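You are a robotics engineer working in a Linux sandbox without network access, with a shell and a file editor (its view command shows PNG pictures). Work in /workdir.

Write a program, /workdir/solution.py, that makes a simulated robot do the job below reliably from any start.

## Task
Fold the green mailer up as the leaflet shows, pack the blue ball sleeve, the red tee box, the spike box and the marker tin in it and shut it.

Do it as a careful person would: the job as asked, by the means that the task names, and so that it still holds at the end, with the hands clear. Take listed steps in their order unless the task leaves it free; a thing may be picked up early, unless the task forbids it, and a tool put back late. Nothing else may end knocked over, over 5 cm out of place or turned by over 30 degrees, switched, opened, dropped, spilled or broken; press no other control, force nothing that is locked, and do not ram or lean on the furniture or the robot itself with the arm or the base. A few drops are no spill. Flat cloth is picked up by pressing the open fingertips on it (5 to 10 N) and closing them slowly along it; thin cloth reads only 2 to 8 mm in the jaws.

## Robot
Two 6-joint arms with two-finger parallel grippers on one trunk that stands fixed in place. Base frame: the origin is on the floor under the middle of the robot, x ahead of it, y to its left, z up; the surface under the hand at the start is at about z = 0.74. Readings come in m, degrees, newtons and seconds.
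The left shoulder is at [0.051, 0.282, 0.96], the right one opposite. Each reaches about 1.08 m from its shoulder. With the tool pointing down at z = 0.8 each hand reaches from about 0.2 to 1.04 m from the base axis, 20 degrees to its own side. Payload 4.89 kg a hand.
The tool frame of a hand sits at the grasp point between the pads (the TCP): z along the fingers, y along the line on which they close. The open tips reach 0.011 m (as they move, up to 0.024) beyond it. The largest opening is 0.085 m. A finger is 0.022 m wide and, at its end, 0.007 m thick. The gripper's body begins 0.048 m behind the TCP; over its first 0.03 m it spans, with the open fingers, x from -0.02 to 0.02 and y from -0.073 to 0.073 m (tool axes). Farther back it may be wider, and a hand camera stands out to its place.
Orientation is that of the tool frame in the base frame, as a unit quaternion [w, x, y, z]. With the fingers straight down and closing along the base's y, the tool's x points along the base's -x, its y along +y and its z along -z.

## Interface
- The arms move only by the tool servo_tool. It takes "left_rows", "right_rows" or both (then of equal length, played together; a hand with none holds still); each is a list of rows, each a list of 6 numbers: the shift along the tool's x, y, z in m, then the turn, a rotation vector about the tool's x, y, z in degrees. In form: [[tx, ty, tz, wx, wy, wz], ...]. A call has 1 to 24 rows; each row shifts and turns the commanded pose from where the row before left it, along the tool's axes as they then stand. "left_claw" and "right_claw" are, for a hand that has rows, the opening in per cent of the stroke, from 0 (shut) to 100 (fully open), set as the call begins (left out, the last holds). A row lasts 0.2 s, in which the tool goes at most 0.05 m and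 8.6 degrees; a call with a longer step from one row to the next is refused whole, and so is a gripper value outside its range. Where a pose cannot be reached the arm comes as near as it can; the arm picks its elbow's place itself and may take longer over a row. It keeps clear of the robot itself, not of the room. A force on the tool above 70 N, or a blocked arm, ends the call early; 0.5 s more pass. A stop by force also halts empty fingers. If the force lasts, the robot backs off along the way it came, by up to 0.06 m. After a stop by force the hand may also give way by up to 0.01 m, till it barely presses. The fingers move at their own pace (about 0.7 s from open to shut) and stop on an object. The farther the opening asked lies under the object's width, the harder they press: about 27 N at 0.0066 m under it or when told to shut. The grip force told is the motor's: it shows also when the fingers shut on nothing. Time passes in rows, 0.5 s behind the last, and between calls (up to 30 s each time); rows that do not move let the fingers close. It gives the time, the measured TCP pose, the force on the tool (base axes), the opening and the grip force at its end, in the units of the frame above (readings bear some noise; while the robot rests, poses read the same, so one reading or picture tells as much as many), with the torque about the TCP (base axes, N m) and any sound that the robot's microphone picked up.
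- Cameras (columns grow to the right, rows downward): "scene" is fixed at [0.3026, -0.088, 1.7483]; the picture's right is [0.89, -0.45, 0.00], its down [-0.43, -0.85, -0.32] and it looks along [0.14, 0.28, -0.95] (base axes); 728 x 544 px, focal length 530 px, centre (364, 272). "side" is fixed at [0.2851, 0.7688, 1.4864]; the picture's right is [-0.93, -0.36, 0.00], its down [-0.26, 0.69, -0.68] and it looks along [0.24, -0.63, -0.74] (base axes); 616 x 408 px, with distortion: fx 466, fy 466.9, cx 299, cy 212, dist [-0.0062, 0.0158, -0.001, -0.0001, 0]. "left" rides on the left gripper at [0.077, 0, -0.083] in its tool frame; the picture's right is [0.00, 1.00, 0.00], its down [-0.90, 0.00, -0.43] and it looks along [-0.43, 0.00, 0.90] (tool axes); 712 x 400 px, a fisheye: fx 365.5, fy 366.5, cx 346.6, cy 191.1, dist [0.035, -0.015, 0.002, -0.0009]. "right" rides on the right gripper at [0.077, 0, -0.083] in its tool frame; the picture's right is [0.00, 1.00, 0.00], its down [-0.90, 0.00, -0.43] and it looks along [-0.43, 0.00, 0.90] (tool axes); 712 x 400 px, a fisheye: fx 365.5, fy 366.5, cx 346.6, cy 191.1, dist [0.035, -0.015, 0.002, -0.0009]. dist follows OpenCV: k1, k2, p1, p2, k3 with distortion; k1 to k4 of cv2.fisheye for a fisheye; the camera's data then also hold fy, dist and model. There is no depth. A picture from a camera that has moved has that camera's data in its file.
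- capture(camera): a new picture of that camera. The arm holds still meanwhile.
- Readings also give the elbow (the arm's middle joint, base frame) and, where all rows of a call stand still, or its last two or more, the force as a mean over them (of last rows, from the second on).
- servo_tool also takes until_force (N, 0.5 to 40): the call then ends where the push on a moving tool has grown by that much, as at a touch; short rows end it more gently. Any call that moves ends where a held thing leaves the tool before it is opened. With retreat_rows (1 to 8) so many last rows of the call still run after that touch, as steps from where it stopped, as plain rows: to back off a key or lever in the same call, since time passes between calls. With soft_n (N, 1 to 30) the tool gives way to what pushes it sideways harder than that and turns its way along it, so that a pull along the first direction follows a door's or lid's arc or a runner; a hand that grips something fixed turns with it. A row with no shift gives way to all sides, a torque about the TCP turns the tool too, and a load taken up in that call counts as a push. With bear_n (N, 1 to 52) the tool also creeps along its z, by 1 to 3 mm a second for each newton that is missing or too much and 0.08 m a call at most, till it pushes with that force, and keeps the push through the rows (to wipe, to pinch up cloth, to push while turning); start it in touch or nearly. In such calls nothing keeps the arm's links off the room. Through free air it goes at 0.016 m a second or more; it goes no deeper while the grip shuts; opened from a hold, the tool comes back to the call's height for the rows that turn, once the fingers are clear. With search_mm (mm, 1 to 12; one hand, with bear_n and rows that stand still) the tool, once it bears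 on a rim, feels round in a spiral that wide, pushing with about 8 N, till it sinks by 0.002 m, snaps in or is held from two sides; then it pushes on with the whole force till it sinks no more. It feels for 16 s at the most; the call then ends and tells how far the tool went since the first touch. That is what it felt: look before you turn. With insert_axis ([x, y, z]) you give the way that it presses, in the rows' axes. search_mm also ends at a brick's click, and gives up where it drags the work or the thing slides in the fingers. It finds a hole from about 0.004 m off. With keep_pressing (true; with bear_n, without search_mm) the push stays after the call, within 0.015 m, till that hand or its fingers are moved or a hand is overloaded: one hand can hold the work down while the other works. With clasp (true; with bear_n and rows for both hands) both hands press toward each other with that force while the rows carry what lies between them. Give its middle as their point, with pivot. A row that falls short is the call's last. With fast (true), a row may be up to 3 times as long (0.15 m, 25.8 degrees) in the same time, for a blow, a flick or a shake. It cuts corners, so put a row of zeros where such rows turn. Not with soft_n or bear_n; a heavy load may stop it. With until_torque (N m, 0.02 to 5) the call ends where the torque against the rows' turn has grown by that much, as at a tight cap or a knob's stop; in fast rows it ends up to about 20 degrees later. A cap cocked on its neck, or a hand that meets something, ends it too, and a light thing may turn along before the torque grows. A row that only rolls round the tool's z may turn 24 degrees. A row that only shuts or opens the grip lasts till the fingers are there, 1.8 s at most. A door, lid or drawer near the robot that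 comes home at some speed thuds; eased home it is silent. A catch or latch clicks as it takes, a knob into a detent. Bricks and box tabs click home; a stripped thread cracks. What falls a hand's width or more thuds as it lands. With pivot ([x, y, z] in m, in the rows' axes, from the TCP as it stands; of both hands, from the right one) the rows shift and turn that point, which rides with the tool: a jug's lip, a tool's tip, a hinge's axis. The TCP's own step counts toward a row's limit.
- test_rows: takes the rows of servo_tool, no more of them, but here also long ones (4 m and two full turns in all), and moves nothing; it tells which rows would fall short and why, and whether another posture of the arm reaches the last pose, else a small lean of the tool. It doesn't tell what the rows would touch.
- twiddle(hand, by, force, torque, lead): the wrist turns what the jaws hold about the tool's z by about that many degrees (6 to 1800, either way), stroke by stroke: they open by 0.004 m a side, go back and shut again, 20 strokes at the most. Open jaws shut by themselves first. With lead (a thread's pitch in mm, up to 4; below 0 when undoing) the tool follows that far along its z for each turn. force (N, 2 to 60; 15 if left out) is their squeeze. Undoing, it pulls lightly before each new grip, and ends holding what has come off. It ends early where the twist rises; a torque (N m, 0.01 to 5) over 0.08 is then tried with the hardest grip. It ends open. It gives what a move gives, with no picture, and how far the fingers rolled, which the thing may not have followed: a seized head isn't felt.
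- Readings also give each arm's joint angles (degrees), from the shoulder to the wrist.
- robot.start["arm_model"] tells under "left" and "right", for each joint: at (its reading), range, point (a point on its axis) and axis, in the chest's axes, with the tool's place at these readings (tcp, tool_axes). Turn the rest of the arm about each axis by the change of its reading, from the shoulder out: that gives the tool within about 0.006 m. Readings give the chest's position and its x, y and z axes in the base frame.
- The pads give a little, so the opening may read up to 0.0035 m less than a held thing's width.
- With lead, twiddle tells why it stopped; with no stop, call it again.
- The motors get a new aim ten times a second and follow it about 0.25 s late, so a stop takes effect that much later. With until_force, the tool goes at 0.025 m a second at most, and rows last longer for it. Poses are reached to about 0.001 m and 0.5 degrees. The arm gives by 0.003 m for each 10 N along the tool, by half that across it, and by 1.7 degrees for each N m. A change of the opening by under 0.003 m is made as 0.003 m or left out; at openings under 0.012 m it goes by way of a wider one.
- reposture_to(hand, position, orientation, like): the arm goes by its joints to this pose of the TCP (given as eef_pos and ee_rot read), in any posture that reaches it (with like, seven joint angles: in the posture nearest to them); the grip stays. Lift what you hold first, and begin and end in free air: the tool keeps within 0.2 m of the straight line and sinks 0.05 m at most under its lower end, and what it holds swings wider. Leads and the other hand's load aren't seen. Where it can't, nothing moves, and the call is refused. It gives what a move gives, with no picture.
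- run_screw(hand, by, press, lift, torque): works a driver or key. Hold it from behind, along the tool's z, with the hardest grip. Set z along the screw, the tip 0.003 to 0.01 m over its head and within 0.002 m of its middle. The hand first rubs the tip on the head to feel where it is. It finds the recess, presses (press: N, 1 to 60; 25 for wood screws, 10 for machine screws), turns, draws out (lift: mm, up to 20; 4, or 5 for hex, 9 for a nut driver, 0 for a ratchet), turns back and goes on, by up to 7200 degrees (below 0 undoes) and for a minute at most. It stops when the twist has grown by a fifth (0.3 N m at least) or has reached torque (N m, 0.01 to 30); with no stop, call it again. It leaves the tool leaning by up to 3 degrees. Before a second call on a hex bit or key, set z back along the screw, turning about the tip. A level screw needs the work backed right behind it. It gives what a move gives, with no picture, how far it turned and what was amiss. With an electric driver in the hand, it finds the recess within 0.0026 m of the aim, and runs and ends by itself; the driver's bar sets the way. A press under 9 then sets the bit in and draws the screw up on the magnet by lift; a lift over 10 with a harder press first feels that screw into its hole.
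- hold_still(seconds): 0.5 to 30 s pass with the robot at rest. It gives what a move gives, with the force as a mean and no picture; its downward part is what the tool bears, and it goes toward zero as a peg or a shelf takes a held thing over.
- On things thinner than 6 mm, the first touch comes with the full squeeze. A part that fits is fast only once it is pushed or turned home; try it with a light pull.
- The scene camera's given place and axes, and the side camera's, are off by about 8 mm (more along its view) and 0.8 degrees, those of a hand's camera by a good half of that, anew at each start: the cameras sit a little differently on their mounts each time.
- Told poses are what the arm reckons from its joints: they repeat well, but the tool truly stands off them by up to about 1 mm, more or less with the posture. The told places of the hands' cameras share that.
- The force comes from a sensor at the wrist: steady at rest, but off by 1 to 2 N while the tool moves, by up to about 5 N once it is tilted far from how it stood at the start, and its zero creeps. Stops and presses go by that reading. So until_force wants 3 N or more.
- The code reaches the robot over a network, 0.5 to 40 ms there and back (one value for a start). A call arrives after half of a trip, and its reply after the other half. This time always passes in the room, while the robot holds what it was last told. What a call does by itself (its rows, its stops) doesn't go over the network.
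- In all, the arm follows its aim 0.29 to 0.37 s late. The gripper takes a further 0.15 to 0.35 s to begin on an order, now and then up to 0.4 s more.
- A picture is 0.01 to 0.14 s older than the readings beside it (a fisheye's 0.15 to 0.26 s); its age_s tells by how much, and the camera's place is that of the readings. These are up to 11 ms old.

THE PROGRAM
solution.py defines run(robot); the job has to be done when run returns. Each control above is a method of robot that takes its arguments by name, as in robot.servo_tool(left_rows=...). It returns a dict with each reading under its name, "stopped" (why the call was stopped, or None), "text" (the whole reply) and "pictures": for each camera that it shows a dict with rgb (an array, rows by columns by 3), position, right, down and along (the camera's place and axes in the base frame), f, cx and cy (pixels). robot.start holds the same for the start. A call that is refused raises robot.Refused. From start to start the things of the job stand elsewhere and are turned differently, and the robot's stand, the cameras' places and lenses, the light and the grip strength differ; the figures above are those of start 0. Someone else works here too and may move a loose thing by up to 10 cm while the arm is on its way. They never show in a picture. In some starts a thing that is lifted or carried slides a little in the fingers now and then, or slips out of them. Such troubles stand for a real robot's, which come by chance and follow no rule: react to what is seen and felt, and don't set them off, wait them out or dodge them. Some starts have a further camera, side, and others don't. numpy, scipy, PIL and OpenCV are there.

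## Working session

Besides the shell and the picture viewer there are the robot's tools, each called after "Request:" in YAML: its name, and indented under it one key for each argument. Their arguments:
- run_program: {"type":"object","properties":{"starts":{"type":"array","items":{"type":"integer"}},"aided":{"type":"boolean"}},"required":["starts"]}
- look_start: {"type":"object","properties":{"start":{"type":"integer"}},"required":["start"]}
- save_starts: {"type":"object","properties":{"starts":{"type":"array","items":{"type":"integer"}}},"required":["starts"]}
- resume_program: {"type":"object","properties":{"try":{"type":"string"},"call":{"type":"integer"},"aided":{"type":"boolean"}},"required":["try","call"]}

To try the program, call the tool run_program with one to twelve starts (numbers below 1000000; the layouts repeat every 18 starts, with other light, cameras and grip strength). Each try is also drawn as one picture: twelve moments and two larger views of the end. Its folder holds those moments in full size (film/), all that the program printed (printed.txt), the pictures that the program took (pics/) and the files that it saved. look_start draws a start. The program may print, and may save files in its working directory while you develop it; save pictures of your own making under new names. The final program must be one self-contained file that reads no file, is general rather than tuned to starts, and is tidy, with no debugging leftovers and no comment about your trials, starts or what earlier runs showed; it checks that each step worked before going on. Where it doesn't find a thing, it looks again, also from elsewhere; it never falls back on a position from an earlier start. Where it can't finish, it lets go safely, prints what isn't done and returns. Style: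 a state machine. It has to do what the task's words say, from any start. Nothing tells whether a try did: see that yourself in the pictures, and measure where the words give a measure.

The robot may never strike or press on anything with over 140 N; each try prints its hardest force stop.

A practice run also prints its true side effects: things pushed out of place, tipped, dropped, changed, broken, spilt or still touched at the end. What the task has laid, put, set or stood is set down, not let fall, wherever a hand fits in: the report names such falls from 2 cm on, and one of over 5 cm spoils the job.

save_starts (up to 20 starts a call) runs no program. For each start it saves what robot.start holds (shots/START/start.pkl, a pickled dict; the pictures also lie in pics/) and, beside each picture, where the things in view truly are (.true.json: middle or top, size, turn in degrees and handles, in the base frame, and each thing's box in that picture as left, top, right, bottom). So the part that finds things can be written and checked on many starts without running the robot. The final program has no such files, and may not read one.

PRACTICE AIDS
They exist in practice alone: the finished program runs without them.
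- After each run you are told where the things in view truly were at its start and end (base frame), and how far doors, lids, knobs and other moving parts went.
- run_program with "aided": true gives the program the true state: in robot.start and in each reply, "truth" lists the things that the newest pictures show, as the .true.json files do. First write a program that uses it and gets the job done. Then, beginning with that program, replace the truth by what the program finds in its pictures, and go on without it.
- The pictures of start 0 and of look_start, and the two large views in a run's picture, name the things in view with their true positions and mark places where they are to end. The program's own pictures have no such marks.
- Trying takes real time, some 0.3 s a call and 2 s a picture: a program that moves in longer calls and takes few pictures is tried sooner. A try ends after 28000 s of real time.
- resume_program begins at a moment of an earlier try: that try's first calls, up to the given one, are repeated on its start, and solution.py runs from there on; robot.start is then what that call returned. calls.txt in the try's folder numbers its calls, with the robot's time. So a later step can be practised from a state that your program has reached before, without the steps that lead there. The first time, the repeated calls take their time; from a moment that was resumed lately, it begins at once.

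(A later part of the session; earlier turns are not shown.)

```bash
cd /workdir/dev; cat model.py prim.py side.py
```

```text
def mirror(P): return [(-u,v) for u,v in P][::-1]
def flipv(P): return [(u,-v) for u,v in P][::-1]
def rect(u0,u1,v0,v1): return [(u0,v0),(u1,v0),(u1,v1),(u0,v1)]
EAR=[(97.5,59.5),(149,59.5),(149,104),(124,118),(97.5,120)]
WING=[(90,125),(104,129),(118,138),(132,152),(146,173),(146,205),(90,226)]
PANELS={'base':(None,None,None,rect(-100.5,100.5,-56.5,56.5)),
 'F':('base',(0,-56.5),(0,-1),rect(-97.5,97.5,-121.5,-56.5)),
 'B':('base',(0,56.5),(0,1),rect(-97.5,97.5,56.5,123)),
 'lid':('B',(0,123),(0,1),rect(-90,90,123,233)),
 'tuck':('lid',(0,233),(0,1),[(-84.5,233),(84.5,233),(84.5,275),(79,287),(67,292),(-67,292),(-79,287),(-84.5,275)])}
for _s,_k in ((1,'R'),(-1,'L')):
    _m=(lambda P:P) if _s>0 else mirror
    PANELS['eB'+_k]=('B',(97.5*_s,0),(_s,0),_m(EAR))
    PANELS['eF'+_k]=('F',(97.5*_s,0),(_s,0),_m(flipv(EAR)))
    PANELS['w'+_k]=('lid',(90*_s,0),(_s,0),_m(WING))
    PANELS['o'+_k]=('base',(100.5*_s,0),(_s,0),_m(rect(100.5,168,-57.5,57.5)))
    PANELS['t'+_k]=('o'+_k,(168*_s,0),(_s,0),_m(rect(168,175,-56,56)))
    PANELS['i'+_k]=('t'+_k,(175*_s,0),(_s,0),_m([(175,-54),(237.5,-50.5),(237.5,50.5),(175,54)]))
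def frames(A):
    """4x4 of each panel: flat blank coordinates (u,v,0 = mid-plane) -> mailer frame"""
    F={}
    for n,(par,p,o,poly) in PANELS.items():
        if par is None: F[n]=T(p=(0,0,1.5)); continue
        R=rot([o[1],-o[0],0],A.get(n,0)+1e-9); p=np.array([p[0],p[1],0.])
        F[n]=F[par]@T(R,p-R@p)
    return F
def pt(A,n,u,v,h=0): return (frames(A)[n]@[u,v,h,1])[:3]
def d2(a): a=np.radians(a); return np.array([np.cos(a),np.sin(a)])
def chain_pt(lens,angs,s=None):
    """point on the outer face of a chain (out, up) at length s from the first hinge; also its direction"""
    p=np.array([0,1.5]);a=0
    if s is None: s=sum(lens)
    for i,(L,t) in enumerate(zip(lens,angs)):
        a+=t
        if s<=L or i==len(lens)-1: return p+d2(a)*s+1.5*d2(a-90),a
        p=p+d2(a)*L; s-=L
def plane_pose(hinge,az,q,lean,cam_out):
    """leading bottom edge of the shut tip at q=(out,up) in the fold plane; az = outward azimuth; lean>0 outward"""
    R=ori(az if cam_out else az+180,lean,az)
    o=d2(az)
    p=[hinge[0]+o[0]*q[0],hinge[1]+o[1]*q[0],q[1]]
    return tip(p,R,at=(-11 if cam_out else 11,0))
def press(b,h,p,R,w,depth=7,other=None):
    b.move(**{h:tip([p[0],p[1],p[2]+low(R,w)+4],R,w=w)},tag=None)
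    b.move(**{h:tip([p[0],p[1],p[2]+low(R,w)-depth],R,w=w)},step=3,hold=2,tag='press')
def catch(b,h,hinge,az,L,cam_out,over=1.5):
    P=lambda q:plane_pose(hinge,az,q,0,cam_out)
    b.move(**{h:[P([L+6,30]),P([L+6,4])]},tag=None)
    b.move(**{h:P([L+6,-1.0])},step=2,hold=2,tag='table')
    b.move(**{h:[P([L+5,0.3]),P([L-over,0.3])]},step=2,hold=2,tag='edge')
def nick(b,h,hinge,az,L,cam_out,upto=62,over=2.5,more=1.5,lean=-5):
    """lift a single flat flap by its edge till its crease takes a set"""
    P=lambda q,l=lean:plane_pose(hinge,az,np.array(q,float),l,cam_out)
    b.move(**{h:[P([L+6,30]),P([L+6,4])]},tag=None)
    b.move(**{h:P([L+6,-1.0])},step=2,hold=1,tag=None)
    b.move(**{h:[P([L+3,-0.2]),P([L-over,-0.2])]},step=2,hold=1,tag='edge')
    path=[]
    for a in np.linspace(0,upto,13)[1:]:
        r=L-over-more*a/upto
        path.append(P(np.array([0,1.5])+r*d2(a)+1.2*d2(a-90)))
    b.move(**{h:path},hold=0,tag='nick')
    q=np.array([0,1.5])+(L+8)*d2(upto-4)
    b.move(**{h:[P(q),P([L+10,q[1]])]},tag='free')
def lift_edge(b,h,hinge,az,L,cam_out,upto,lean0,lean1,over=2.5,more=1.5,tag='lift',first=False,free=True):
    P=lambda q,l:plane_pose(hinge,az,np.array(q,float),l,cam_out)
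    if first: b.move(**{h:P([L+7,40],lean0)},tag=None)
    b.move(**{h:[P([L+7,4],lean0)]},tag=None)
    path=[P([L+6,1.5],lean0),P([L+5,-0.6],lean0),P([L+3,-0.6],lean0),P([L+1,-0.6],lean0),P([L-1,-0.6],lean0),P([L-over,-0.6],lean0),P([L-over,-0.6],lean0)]
    b.move(**{h:path},step=3,hold=0,tag='edge')
    path=[]
    for a in np.linspace(0,upto,int(upto/4)+1)[1:]:
        r=L-over-more*a/upto
        path.append(P(np.array([0,1.5])+r*d2(a)+2.1*d2(a-90),lean0+(lean1-lean0)*a/upto))
    b.move(**{h:path},hold=0,tag=tag)
    if free:
        q=np.array([0,1.5])+(L+8)*d2(upto-4)
        b.move(**{h:[P(q,lean1),P([L+8,q[1]],lean1)]},tag='free')
def hinge_pt(lens,angs):
    p=np.array([0,1.5]);a=0
    for L,t in zip(lens,angs):
        a+=t; p=p+d2(a)*L
    return p
def tuck_pose(u,B,lid,th,s=55,dr=0):
    """TCP pinching the tuck, whose absolute direction is th"""
    q=hinge_pt((66.5,110),(B,lid)); e=q-[0,1.5]; q=q+dr*e/np.linalg.norm(e)+s*d2(th)
    return T(ori(180,90-th,90),[u,56.5+q[0],q[1]])
def keys(f,K,n=4):
    P=[]
    for k0,k1 in zip(K[:-1],K[1:]):
        for s in np.linspace(0,1,n+1)[1:]: P.append(f(*(np.array(k0,float)*(1-s)+np.array(k1,float)*s)))
    return P
def hold_on(b,h,p,R,w,depth,z=90):
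    b.move(**{h:[b.shift(h,[0,0,max(0,z-b.tipnow(h)[2])]),tip([p[0],p[1],z],R,w=w)],h[0]+'w':w},tag=None)
    press(b,h,[p[0],p[1],3],R,w,depth)
def up(b,h,z=120): b.move(**{h:b.shift(h,[0,0,max(0,z-b.tipnow(h)[2])])},tag=None)
def ear_pose(s,f,e,wall=88,gap=0,r=40,z=24):
    """s=+1 right, f=+1 back"""
    Tn=frames({'B':wall,'F':wall,('eB' if f>0 else 'eF')+('R' if s>0 else 'L'):e})[('eB' if f>0 else 'eF')+('R' if s>0 else 'L')]
    p=(Tn@[s*(97.5+r),f*(56.5+z),-1.5-gap,1])[:3]; n=-Tn[:3,2]
    k=np.clip((e-80)/65,0,1)
    if f>0: lean,tw,cam=38-8*k,-55*k,-45-45*k
    else: lean,tw,cam=20,0,-45-45*k
    if s<0: tw,cam=180-tw,180-cam
    R=ori(cam,lean,tw)
    return tip(p+n*(abs(n@R[:,0])*11+abs(n@R[:,1])*7),R)
def ear(b,h,s,f,upto=158):
    E=lambda e,gap=0:ear_pose(s,f,e,gap=gap)
    A=E(-20,14); pre=A.copy(); pre[:3,3]+=[s*45,0,0]; hi=pre.copy(); hi[2,3]+=90
    b.move(**{h:[hi,pre,A]},tag=None)
    b.move(**{h:keys(E,[(-20,),(upto,)],17)},hold=2,tag='ear'); b.wait(10)
    P=keys(E,[(upto,0),(85,6)],6); Q=P[-1].copy(); Q[:3,3]+=[s*30,0,0]; Z=Q.copy(); Z[2,3]+=90
    b.move(**{h:P+[Q,Z]},tag='off')
def nick1(b,h,hinge,az,L,cam_out,upto=72,lean=-8,over=2.5,more=2.5,dwell=5):
    P=lambda q:plane_pose(hinge,az,np.array(q,float),lean,cam_out)
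    b.move(**{h:[P([L+7,40]),P([L+7,4])]},tag=None)
    b.move(**{h:[P([L+6,1.5]),P([L+5,-0.3]),P([L+1,-0.3]),P([L-over,-0.3]),P([L-over,-0.3])]},step=2,tag='edge')
    f=lambda a:P(np.array([0,1.5])+(L-over-more*a/upto)*d2(a)+1.8*d2(a-90))
    b.move(**{h:keys(f,[(0,),(upto,)],18)},tag='lift')
    if dwell: b.wait(dwell)
    q=np.array([0,1.5])+(L+8)*d2(upto-6)
    b.move(**{h:[P(q),P([L+10,q[1]])]},tag='free')
def side_pose(s,o,phi,along,w,corner,drop=0,dz=0,do=0):
    """inner finger's back corner (corner=7) or pad corner (0) on the outer face of the inner wall"""
    q,a=chain_pt((67.5,7,65.5),(o,phi/2,phi/2),74.5+along)
    out=100.5+q[0]+corner+w/2+do
    return tip([s*out,0,q[1]-drop+dz],ori(-90),w=w)
def side_nick(b,h,s):
    g='left' if h=='right' else 'right'
    az=0 if s>0 else 180
    up(b,g,110);up(b,h,110)
    R=ori(az+180,6,az+180)
    b.move(**{g:[tip([-s*150,-20,110],ori(-90)),tip([-s*52,0,110],R)],g[0]+'w':0,
       h:[plane_pose((s*175,0),az,[72,110],-8,True)],h[0]+'w':0},tag='go')
    press(b,g,[-s*52,0,3],R,0,8); b.sync()
    nick1(b,h,(s*175,0),az,65.5,True,dwell=0,upto=66)
def side_roll(b,h,s,w=70):
    S=lambda *a,**k:side_pose(s,*a,**k)
    A=S(0,18,65.5,w,7,drop=12,do=6); Z=A.copy(); Z[2,3]+=70
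    b.move(**{h:[Z,A],h[0]+'w':w},tag='at')
    f=lambda o,phi,drop:S(o,phi,65.5,w,7,drop=drop,do=-1.0)
    b.move(**{h:keys(f,[(0,20,14),(0,35,22),(3,52,23),(11,64,23),(20,70,23)],3)},hold=1,tag='s1')
    f=lambda o,phi,al:S(o,phi,al,w,7)
    b.move(**{h:keys(f,[(20,70,42.5),(45,82,42)],4)},hold=1,tag='s2')
    b.move(**{h:keys(f,[(45,82,42),(70,94,42),(80,100,42)],3)},hold=1,tag='s3')
    b.cap('side')
    f=lambda o,phi,al:S(o,phi,al,w,0)
    b.move(**{h:keys(f,[(80,100,35),(87,110,37),(90,125,40)],3)},hold=1,tag='s4')
    b.cap('side')
    for ww,ui,z in ((60,62,45),(50,62,43),(42,63,38),(34,71,31),(26,78,26),(19,85,23),(13,91,22)):
        b.move(**{h:tip([s*(ui+ww/2),0,z],ori(-90),w=ww),h[0]+'w':ww},hold=2,step=5,tag='sq%d'%ww)
    b.move(**{h:tip([s*97,0,21],ori(-90),w=10),h[0]+'w':5},hold=4,tag='shut')
    b.cap('side')
    b.move(**{h[0]+'w':30},hold=4,tag='open')
    up(b,h,100)
def need(b,name,lo,hi=999):
    for n,k in SH.items():
        if k==name:
            v=b.truth['green mailer '+n]['now']
            if not lo<=v<=hi: raise RuntimeError('FAILED %s=%.0f'%(name,v))
def nick2(b,h,hinge,az,L,cam_out,upto=60,lean=-8,N=9,n=12):
    P=lambda q:plane_pose(hinge,az,np.array(q,float),lean,cam_out)
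    b.move(**{h:[P([L+7,30]),P([L+7,4]),P([L+5,-0.3])]},tag=None)
    ax=P([0,0])[:3,:3].T@np.append(-d2(az),0)
    kw=dict(bear_n=N,insert_axis=[float(x) for x in ax])
    b.move(**{h:[P([L+2,-0.3]),P([L,-0.3])]},hold=3,tag='edge',**kw)
    b.drift()
    d=(b.act(h)-b.cur(h))[:3,3]; print(d)
    f=lambda a:P(np.array([0,1.5])+L*d2(a)+1.8*d2(a-90))
    b.move(**{h:keys(f,[(0,),(upto,)],n)},tag='lift',**kw)
    b.drift()
    q=np.array([0,1.5])+(L+12)*d2(upto-6)
    b.move(**{h:[P(q),P([L+12,q[1]])]},tag='free')
    b.drift()
def nick3(b,h,hinge,az,L,cam_out,upto=58,lean=-4,N=12,more=3):
    P=lambda q:plane_pose(hinge,az,np.array(q,float),lean,cam_out)
    o=np.append(d2(az),0)
    b.move(**{h:P([L+9,25])},tag=None)
    for k in range(3):
        b.move(**{h:[P([L+9,4]),P([L+7,-0.3])]},tag=None)
        r=L-1.5
        b.move(**{h:P([r,-0.3])},step=5,hold=1,tag='edge')
        for j in range(3):
            n=b.force(h)@o
            if n>N-3: break
            r-=min(3,(N-n)/3.5)
            b.move(**{h:P([r,-0.3])},hold=1,tag='edge+')
        f=lambda a:P(np.array([0,1.5])+np.array([r-L,0])+(L-more*min(a/40,1))*d2(a)+1.8*d2(a-90))
        b.move(**{h:keys(f,[(0,),(30,)],10)},tag='lift')
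        if b.force(h)@o>3.5: break
        b.move(**{h:P([L+9,35])},tag='again')
    b.move(**{h:keys(f,[(30,),(upto,)],5)},tag='lift')
    q=np.array([0,1.5])+(L+8)*d2(upto-6)
    b.move(**{h:[P(q),P([L+10,q[1]])]},tag='free')
def nick4(b,h,hinge,az,L,cam_out,upto=60,lean=-3,N=20):
    P=lambda q:plane_pose(hinge,az,np.array(q,float),lean,cam_out)
    o=np.append(d2(az),0)
    for k in range(3):
        b.move(**{h:[P([L+9,25]),P([L+9,4]),P([L+7,-0.4])]},step=49,tag=None)
        r=L-3
        b.move(**{h:P([r,-0.4])},step=5,hold=0,tag='edge')
        for j in range(4):
            n=b.force(h)@o
            if n>N-4: break
            r-=min(4,(N-n)/3.5)
            b.move(**{h:P([r,-0.4])},hold=0,tag='edge+')
        n=b.force(h)@o; e=r+n/3.5-L
        f=lambda a:P(np.array([e,1.5])+(L-n/3.5-min(a/20,1))*d2(a)+1.9*d2(a-90))
        b.move(**{h:keys(f,[(0,),(upto,)],10)},tag='lift')
        if np.linalg.norm(b.force(h))>6: break
        b.move(**{h:P([L+9,60])},tag='again')
    q=np.array([0,1.5])+(L+8)*d2(upto-6)
    b.move(**{h:[P(q),P([L+10,q[1]])]},tag='free')
def ear2(b,h,s,f,upto=160,dwell=8):
    E=lambda e,gap=0:ear_pose(s,f,e,gap=gap)
    A=E(-32,12); pre=A.copy(); pre[:3,3]+=[s*45,0,0]; hi=pre.copy(); hi[2,3]+=90
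    b.move(**{h:[hi,pre,A]},step=49,tag=None)
    b.move(**{h:keys(E,[(-32,),(upto,)],16)},hold=0,tag='ear'); b.wait(dwell)
    P=keys(E,[(upto,0),(88,6)],5); Q=P[-1].copy(); Q[:3,3]+=[s*30,0,0]; Z=Q.copy(); Z[2,3]+=90
    b.move(**{h:P+[Q,Z]},step=49,tag='off')
def CP(s,o,t,i,r,lean,gap=0,drop=0):
    """shut hand, leading bottom edge on the outer face of the inner wall"""
    q,a=chain_pt((67.5,7,65.5),(o,t,i),74.5+r)
    q=q+gap*d2(a-90)-drop*d2(90-lean)
    q[1]=max(q[1],1.5)
    return plane_pose((s*100.5,-8),0 if s>0 else 180,q,lean,True)
def SP(s,o,t,i,r,w,gap=0):
    q,a=chain_pt((67.5,7,65.5),(o,t,i),74.5+r); q=q+gap*d2(a-90)
    corner=7*np.clip((190-a)/20,0,1)
    return tip([s*(100.5+q[0]+corner+w/2),0,q[1]],ori(-90),w=w)
def steps(b,h,f,K,n=3):
    for k0,k1 in zip(K[:-1],K[1:]):
        b.move(**{h:keys(f,[k0,k1],n)},hold=1,tag=str(k1))

def pass1(b,h,s):
    f=lambda o,i,drop,gap:CP(s,o,8,i,65.5,0,gap,drop)
    b.move(**{h:[plane_pose((s*100.5,-8),0 if s>0 else 180,[150,8],0,True)]+keys(f,[(0,12,16,-1),(0,27,20,-1),(5,44,20,-1),(15,54,20,-1),(28,54,20,-1)],3)},tag='p1a')
    f=lambda o,i,gap:CP(s,o,8,i,45.5,0,gap)
    b.move(**{h:keys(f,[(28,54,-1),(60,56,0),(92,56,0)],4)},hold=10,tag='p1b')
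    b.move(**{h:keys(f,[(92,56,0),(60,36,0),(40,25,10)],3)},tag='p1c')
def pass2(b,h,s):
    f=lambda o,t,i,lean,gap:CP(s,o,t,i,11,lean,gap)
    b.move(**{h:f(46,0,30,25,22)},tag=None)
    steps(b,h,f,[(46,0,30,25,22),(46,0,30,25,0),(90,4,38,5,0),(91,30,45,-8,0),(91,60,45,-18,0),(91,85,45,-22,0)])
    b.cap('side'); b.wait(3)
    b.move(**{h:keys(f,[(91,85,45,-22,0),(88,45,35,-5,2),(60,35,30,0,8),(45,30,30,0,25)],3)},tag='p2off')
def pass3(b,h,s,w=70):
    f=lambda o,t,i,r,gap:SP(s,o,t,i,r,w,gap)
    up(b,h,150)
    A=f(50,38,30,42,18); Z=A.copy(); Z[2,3]+=60
    b.move(**{h:[Z,A],h[0]+'w':w},tag='at')
    steps(b,h,f,[(50,38,30,42,18),(50,38,30,42,0),(90,60,45,42,0),(92,88,45,42,0),(91,90,60,42,0)])
    for ww,ui,z in ((34,77,29),(22,84,27),(14,90,25)):
        b.move(**{h:tip([s*(ui+ww/2),0,z],ori(-90),w=ww),h[0]+'w':ww},hold=1,step=5,tag='sq%d'%ww)
    b.move(**{h:tip([s*97.3,0,24],ori(-90),w=10),h[0]+'w':7},hold=3,tag='shut')
    b.cap('side')
    b.move(**{h[0]+'w':30},hold=3,tag='open')
    up(b,h,100)
```

```bash
cd /workdir/dev; cat e21.py
```

```text
SM=np.diag([-1.,1,1,1]); SY=np.diag([1.,-1,1,1])
def mir(s,X): return X if s>0 else SM@X@SY
def ang(b,k):
    for n,kk in SH.items():
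        if kk==k: return b.truth['green mailer '+n]['now']
HN={1:'right',-1:'left'}
def go(b,s,P,w=None,**k):
    h=HN[s]; P=[P] if isinstance(P,np.ndarray) else P
    for i in range(4):
        st=b.move(**{h:[mir(s,X) for X in P],h[0]+'w':w},**k)
        if not st or 'held thing' not in st: return st
        P=P[-1:]
def itp(K,x): K=np.array(K,float); return [np.interp(x,K[:,0],K[:,j]) for j in range(1,K.shape[1])]
def flap_pose(A,n,uv,gap,lean,tw,cam):
    Tn=frames(A)[n]; p=(Tn@[uv[0],uv[1],-1.5-gap,1])[:3]; nn=-Tn[:3,2]; R=ori(cam,lean,tw)
    return tip(p+nn*(abs(nn@R[:,0])*11+abs(nn@R[:,1])*7),R)
EARK={1:[(-38,40,15,0),(-15,40,0,0),(10,36,-10,-15),(35,30,-30,-35),(60,24,-50,-60),(90,20,-60,-80),(160,20,-65,-90)],
      -1:[(-38,10,0,-45),(90,12,0,-60),(160,20,25,-90)]}
def ear3(b,s,f,upto=158):
    n='eBR' if f>0 else 'eFR'
    E=lambda e,gap=0:flap_pose({'B':88,'F':88,n:e},n,(137.5,f*(56.5+28)),gap,*itp(EARK[f],e))
    A=E(-34,10); pre=A.copy(); pre[:3,3]+=[30,0,25]; hi=pre.copy(); hi[:3,3]+=[20,0,70]
    go(b,s,[hi,pre,A],0,step=49,tag=None)
    go(b,s,keys(E,[(-34,),(upto,)],16),tag='ear'); b.wait(8)
    P=keys(E,[(upto,0),(88,6)],5); Q=P[-1].copy(); Q[:3,3]+=[30,0,0]; Z=Q.copy(); Z[:3,3]+=[35,0,90]
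    go(b,s,P+[Q,Z],step=49,tag='off')
def walls(b):
    thF,thB,N=157,155,20
    H=(28,-56.5)
    b.move(right=plane_pose(H,-90,[74,60],-3,True),left=tip([15,22,60],ori(160,35,135)),lw=0,rw=0,step=49,tag='go')
    press(b,'left',[15,22,3],ori(160,35,135),0,14)
    nick4(b,'right',H,-90,65,True,N=N); need(b,'F',15)
    def FP(a,s,lean): return plane_pose(H,-90,chain_pt([65],[a],s)[0],lean,True)
    def FE(a,drop): return plane_pose(H,-90,chain_pt([65],[a],65)[0]-[0,drop],0,True)
    b.move(right=[plane_pose(H,-90,[68,12],0,True)]+keys(FE,[(25,16),(90,14)],5)+keys(FP,[(90,51,0),(thF,53,0)],7),hold=0,tag='F'); b.wait(9)
    b.move(right=keys(FP,[(thF,53,0),(80,56,5)],6),tag='back')
    b.move(right=b.shift('right',[0,-10,80]),left=b.shift('left',[-30,30,110]),step=49); b.sync()
    R2=ori(-45,35,-45)
    b.move(left=[tip([-60,150,130],ori(-140)),plane_pose((-20,233),90,[67,130],-3,False)],right=[tip([60,50,130],R2),tip([0,185,130],R2)],step=49,tag='go')
    press(b,'right',[0,185,3],R2,0,14)
    nick4(b,'left',(-20,233),90,60,False,N=N); need(b,'tuck',15)
    RR=ori(0,10,0); V=ori(180); u=-10; w=70
    b.move(right=[b.shift('right',[0,0,110]),tip([195,0,120],RR,w=85)],rw=85,left=[b.shift('left',[0,0,30]),tip([u,296-w/2,80],V,w=w)],lw=w,step=49,tag='go')
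    press(b,'right',[195,0,3],RR,85,9)
    f=lambda a,dz:tip([u,233+60*np.cos(np.radians(a))+1.5-w/2,1.5+60*np.sin(np.radians(a))-dz],V,w=w)
    b.move(left=[tip([u,296-w/2,10],V,w=w)]+keys(f,[(20,12),(25,17),(85,25)],4),hold=0,tag='raise')
    b.move(left=tuck_pose(u,0,0,90),lw=0,hold=4,tag='pinch')
    TP=lambda *a,**k:tuck_pose(u,*a,**k)
    b.move(left=keys(TP,[(0,0,90),(15,6,90),(60,8,92),(105,6,95),(138,6,105)],4),hold=0,tag='swing')
    up(b,'right',120)
    RP=ori(0,15,0)
    WP=lambda a,gap=0:tip(pt({'B':a},'B',55,56.5+52,-1.5-gap),RP,at=(-11,7))
    Z=WP(135); Z[2,3]+=70
    b.move(right=[Z,WP(135,8)],rw=0,step=49,tag='over')
    b.move(right=keys(WP,[(135,8),(thB,0)],5),left=keys(TP,[(138,6,105),(thB-7,-13,108)],5),hold=0,tag='Bpress'); b.wait(9)
    b.move(right=keys(WP,[(thB,0),(135,8)],3)+[Z],left=keys(TP,[(thB-7,-13,108),(135,3,105)],3),tag='off')
    b.move(right=tip([195,0,120],RR,w=85),rw=85,step=49,tag=None)
    press(b,'right',[195,0,3],RR,85,9)
    b.move(left=keys(TP,[(135,3,105),(92,2,105),(92,0,90)],4),hold=0,tag='d')
    b.move(lw=50,hold=3,tag='open')
    b.move(left=[b.shift('left',[0,0,60]),b.shift('left',[-190,0,60])],step=49,tag='up')
    b.cap('scene'); b.sync(); need(b,'B',70); need(b,'F',70)
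def ears(b):
    ear3(b,-1,1); ear3(b,-1,-1)
    up(b,'right',120)
    hold_on(b,'left',[-195,0],ori(180,10,180),85,9); b.sync()
    ear3(b,1,1); ear3(b,1,-1)
    R=ori(0); P=lambda v,z:tip([20,v,z],R)
    b.move(right=[P(-100,110),P(-100,52)],step=49,tag=None)
    b.move(right=P(-58-7+2.5,52),step=8,hold=1,tag='F up')
    b.move(right=[P(-100,52),P(-100,110),P(-100,280),P(140,280),P(140,215)],step=49,tag='F off')
    b.move(right=P(58+7-28,215),step=14,hold=1,tag='B up')
    b.move(right=[P(120,215),P(120,280),tip([150,-20,280],R)],step=49,tag='B off')
    b.last={}; b.cap('scene')
def VP(I,lam,w):
    R=ori(-90,lam,0); a=np.radians(lam)
    return tip([I[0]+w/2*np.cos(a),0,I[1]-w/2*np.sin(a)],R,w=w)
def Ipt(o,t,i,r,gap=0):
    q,a=chain_pt((67.5,7,65.5),(o,t,i),74.5+r); return q+gap*d2(a-90)+[100.5,0]
def Vkey(t,i,r=40,zo=29,uo=102.3):
    I=Ipt(90,t,i,r); d=np.array([uo,zo])-I
    return I,max(0,np.degrees(np.arctan2(-d[1],d[0]))),np.hypot(*d)
def side(b,s):
    h=HN[s]; K='R' if s>0 else 'L'; b.watch=['t'+K,'i'+K]
    nick3(b,h,(s*175,0),0 if s>0 else 180,65.5,True,N=9,more=2)
    if s>0: b.move(left=b.shift('left',[0,0,1.5]),tag='ease')
    pass1(b,h,s)
    f=lambda o,t,i,lean,gap:CP(1,o,t,i,11,lean,gap)
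    go(b,s,[f(46,0,30,25,22),f(46,0,30,25,0)]+keys(f,[(46,0,30,25,0),(90,4,38,5,0),(91,30,45,-8,0),(91,60,45,-15,0),(91,80,45,-18,0)],3),tag='p2')
    for k in range(4):
        z=b.tipnow(h)[2]
        if z<69.9: break
        b.move(**{h:b.shift(h,[0,0,-min(3,1.3*(z-69.3))])},tag='deeper')
    b.wait(2)
    go(b,s,keys(f,[(91,90,45,-18,0),(88,55,35,-5,2),(60,45,30,0,8),(45,40,30,0,25)],2),tag='p2off')
    t0,i0=48,33
    I,lam,w=Vkey(t0+5,i0+8)
    f=lambda o,t,i,l,gap:VP(Ipt(o,t,i,40,gap),l,w)
    up(b,h,130)
    go(b,s,[f(50,t0,i0,50,50),f(50,t0,i0,50,12)],w,step=49,tag='at')
    go(b,s,keys(f,[(50,t0,i0,50,12),(50,t0,i0,50,0),(70,t0+2,i0+2,46,0),(90,t0+5,i0+8,lam,0)],3),tag='in')
    for t,i,r,zo in ((68,47,40,29),(75,55,42,28),(80,64,46,25),(82,73,50,22),(82,82,52,20)):
        I,lam,w=Vkey(t,i,r,zo)
        go(b,s,VP(I,lam,w),w,tag='V%d,%d w%.0f'%(t,i,w))
    for w in (17,13,10): go(b,s,VP([102.2-w,19],0,w),w,hold=1,tag='w%d'%w)
    go(b,s,VP([94,19],0,7),7,hold=2,tag='shut')
    go(b,s,VP([94,13],0,7),hold=1,step=2,tag='drag')
    b.cmd[h]=b.meas(h)
    b.move(**{h[0]+'w':14},hold=3,tag='open'); need(b,'o'+K,85)
def sides(b):
    R=ori(-135,12,-135)
    up(b,'left',110)
    b.move(left=[tip([-200,-90,110],ori(180)),tip([-40,-70,110],R),tip([-40,-1,110],R)],lw=0,right=[plane_pose((175,0),0,[72,110],-4,True)],step=49,tag='l')
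    b.sync()
    press(b,'left',[-40,-1,3],R,0,7)
    side(b,1)
    up(b,'left',110)
    b.move(right=VP([92.7,35],0,9),tag=None); b.move(rw=0,hold=3,tag='grip')
    go(b,-1,[tip([120,-60,120],ori(-20)),plane_pose((175,0),0,[72,110],-4,True)],0,step=49,tag='go')
    side(b,-1)
    up(b,'left',130)
    b.last={}; b.cap('scene')
def lidback(b):
    M2=T(Rz(-90),[490,170,740]); X=b.cur('right'); b.move(left=tip([-200,-20,300],ori(180)),step=49,tag=None)
    b.move(right=inv(b.M)@M2@X,step=20,tag='slide'); b.M=M2; b.log('slid',[])
    TP=lambda lid,th,s=55:tuck_pose(-30,89,lid,th,s)
    b.move(left=[TP(0,92,125),TP(0,92)],lw=60,step=49,tag='over')
    b.move(lw=0,hold=4,tag='pinch')
    b.move(left=keys(TP,[(0,92),(-51,133)],8),tag='lidback'); b.wait(6)
    b.move(left=keys(TP,[(-51,133),(-24,117)],4),tag='ease')
    b.move(lw=40,hold=3,tag='open')
    b.move(left=[TP(-24,117,110)],tag='off')
    RH=ori(180,28,180)
    b.move(left=[tip([-200,-20,280],ori(180)),tip([-102,0,120],RH)],lw=0,step=49,tag=None)
    b.move(left=[tip([-103,0,75],RH)],tag=None); b.move(left=tip([-103,0,66],RH),step=3,hold=1,tag='top press')
    b.move(rw=30,hold=3,tag=None); b.move(right=[b.shift('right',[0,0,45]),b.shift('right',[20,-25,100])],tag=None)
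    b.last={}; b.cap('scene')
GOODS={'blue ball sleeve':(46,46,15,0,(0,0,3)),'spike box':(56,26,14,-90,(-14,-21,3)),'marker tin':(48,20,12,-90,(26,-20,3)),'red tee box':(40,22,10,0,(-35,-20.5,29))}
def pack(b):
    for n,(wd,ht,grip,cam,to) in GOODS.items():
        t=b.truth[n]; p=(inv(b.M)@np.append(np.array(t['centre'])*1000,1))[:3]; yaw=t['yaw']-np.degrees(np.arctan2(b.M[1,0],b.M[0,0]))
        print(n,t['size'],p,yaw)
        long=yaw+(0 if t['size'][0]>=t['size'][1] else 90)
        c=long+(90 if cam else 0); c=(c+150)%180-150
        R=ori(c); z=9+ht-grip
        b.move(right=[tip([200,-30,140],b.cur('right')[:3,:3]),tip([p[0],p[1],140],R,w=wd),tip([p[0],p[1],z],R,w=wd)],rw=wd+18,step=49,tag='at '+n)
        b.move(rw=wd-8,hold=3,tag='grip')
        R=ori(cam); z=to[2]+ht-grip
        b.move(right=[b.shift('right',[0,0,120]),tip([150,-20,125],R,w=wd),tip([to[0],min(to[1],-12),120],R,w=wd),tip([to[0],to[1],z+30],R,w=wd),tip([to[0],to[1],z+6],R,w=wd)],step=45,tag='over')
        b.move(right=tip([to[0],to[1],z-3],R,w=wd),step=3,until_force=4,tag='down')
        b.move(rw=wd+5,hold=3,tag='open'); b.move(right=[tip([to[0],to[1],65],R,w=wd),tip([to[0],-22,110],R,w=wd)],tag=None)
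        if 'sleeve' in n:
            R=ori(-90,3,-90)
            b.move(right=[tip([0,-38,100],R),tip([0,-38,34],R)],rw=0,step=40,tag='behind')
            b.move(right=tip([0,9-11+1,34],R),step=8,hold=1,tag='push')
            b.move(right=[tip([0,-15,34],R),tip([0,-20,120],R)],tag=None)
        if 'spike' in n:
            b.move(right=[tip([28,-21,90],R),tip([28,-21,14],R)],rw=0,step=40,tag='beside')
            b.move(right=tip([-39+28+7,-21,14],R),step=8,hold=1,tag='push')
            b.move(right=[tip([6,-21,14],R),tip([6,-21,120],R)],tag=None)
        t=b.truth[n]; print('  ->',(inv(b.M)@np.append(np.array(t['centre'])*1000,1))[:3],t['yaw'],t.get('tilt'))
    b.move(right=tip([220,-20,200],ori(0)),left=tip([-140,0,160],ori(180,25,180)),step=49,tag='clear'); b.last={}; b.cap('scene')
WINGK=[(-12,35,55,0),(20,32,40,-5),(45,28,25,-15),(70,25,5,-30),(95,25,-15,-40),(120,30,-30,-45),(140,40,-35,-45),(165,50,-40,-45)]
def wing(b,s,upto):
    def TP(sl): 
        X=tuck_pose(-10,89,-24,117,sl); X[:3,:3]=X[:3,:3]@Ry(-25); return X@np.eye(4)
    G=lambda sl:SM@TP(sl)@SY
    A=G(50); Z=A@T(p=[0,0,-70]); hi=Z.copy(); hi[0,3]+=120
    go(b,-s,[tip([200,-20,280],ori(0)),hi,Z,A],60,step=49,tag='tuck'); b.move(**{HN[-s][0]+'w':0},hold=4,tag='pinch')
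    n='wR'; E=lambda e,gap=0:flap_pose({'B':89,'lid':-24,n:e},n,(132,191),gap,*itp(WINGK,e))
    P=E(-8,8); pre=P.copy(); pre[:3,3]+=[45,0,15]; hi=pre.copy(); hi[:3,3]+=[20,0,50]
    go(b,s,[hi,pre,P],0,step=49,tag=None)
    go(b,s,keys(E,[(-8,),(upto,)],16),tag='wing'); b.wait(8)
    P=keys(E,[(upto,0),(88,6)],5); Q=P[-1].copy(); Q[:3,3]+=[50,0,10]
    go(b,s,P+[Q,tip([220,-20,240],ori(0))],step=49,tag='off')
    b.move(**{HN[-s][0]+'w':40},hold=3,tag='open')
    go(b,-s,[Z,tip([220,-20,280],ori(0))],step=49,tag='away')
def CL(lid,tau,lean,w,r=36,gap=0,u=0):
    q,a=chain_pt((66.5,110,60),(89,lid,tau),176.5+r); q=q+gap*d2(a-90)
    corner=7*np.clip((190+lean-a)/20,0,1)
    return tip([u,56.5+q[0],q[1]],ori(180,lean,-90),at=(0,-(w/2+corner)*YS),w=w)
YS=np.sign(ori(180)[1,1])
def shut(b):
    w=46; f=lambda lid,tau,lean,gap:CL(lid,tau,lean,w,gap=gap)
    A=f(-24,52,0,18); Z=A.copy(); Z[2,3]+=60
    b.move(left=[tip([-150,60,300],ori(180)),Z,A],lw=w,step=49,tag='at')
    K=[(-24,52,0,18),(-24,52,0,0),(0,95,0,0),(15,112,0,0),(40,115,0,0),(55,116,10,0),(64,116,19,0),(72,108,22,0)]
    for k0,k1 in zip(K[:-1],K[1:]): b.move(left=keys(f,[k0,k1],3),tag=str(k1))
    b.cap('scene')
    X=b.cur('left')@T(p=[0,-14*YS,0]); b.move(left=X,lw=w+28,hold=2,tag='open')
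    p=(X@[0,YS*(w/2+14),reach(w+28),1])[:3]; print('rear tip',p)
    R=ori(180,10,-90)
    for z in (78,72,68,65): b.move(left=tip([0,p[1]-3,z],R,at=(0,YS*(w/2+14)),w=w+28),step=4,tag='down')
    b.wait(5)
    up(b,'left',130); b.last={}; b.cap('scene'); b.wait(5)
    R=ori(180)
    b.move(left=[tip([0,-40,110],R),tip([0,-40,80],R)],lw=0,tag=None); b.move(left=tip([0,-40,62],R),step=3,hold=2,tag='seat'); b.wait(5)
    up(b,'left',150); b.last={}; b.cap('scene'); b.wait(10)
def run(robot):
    b=Bot(robot); b.strict=True
    for f in (walls,ears,sides,lidback,pack,lambda b:wing(b,1,160),lambda b:wing(b,-1,160),shut)[0:]:
        print('=====',f.__name__,b.n); f(b)
```

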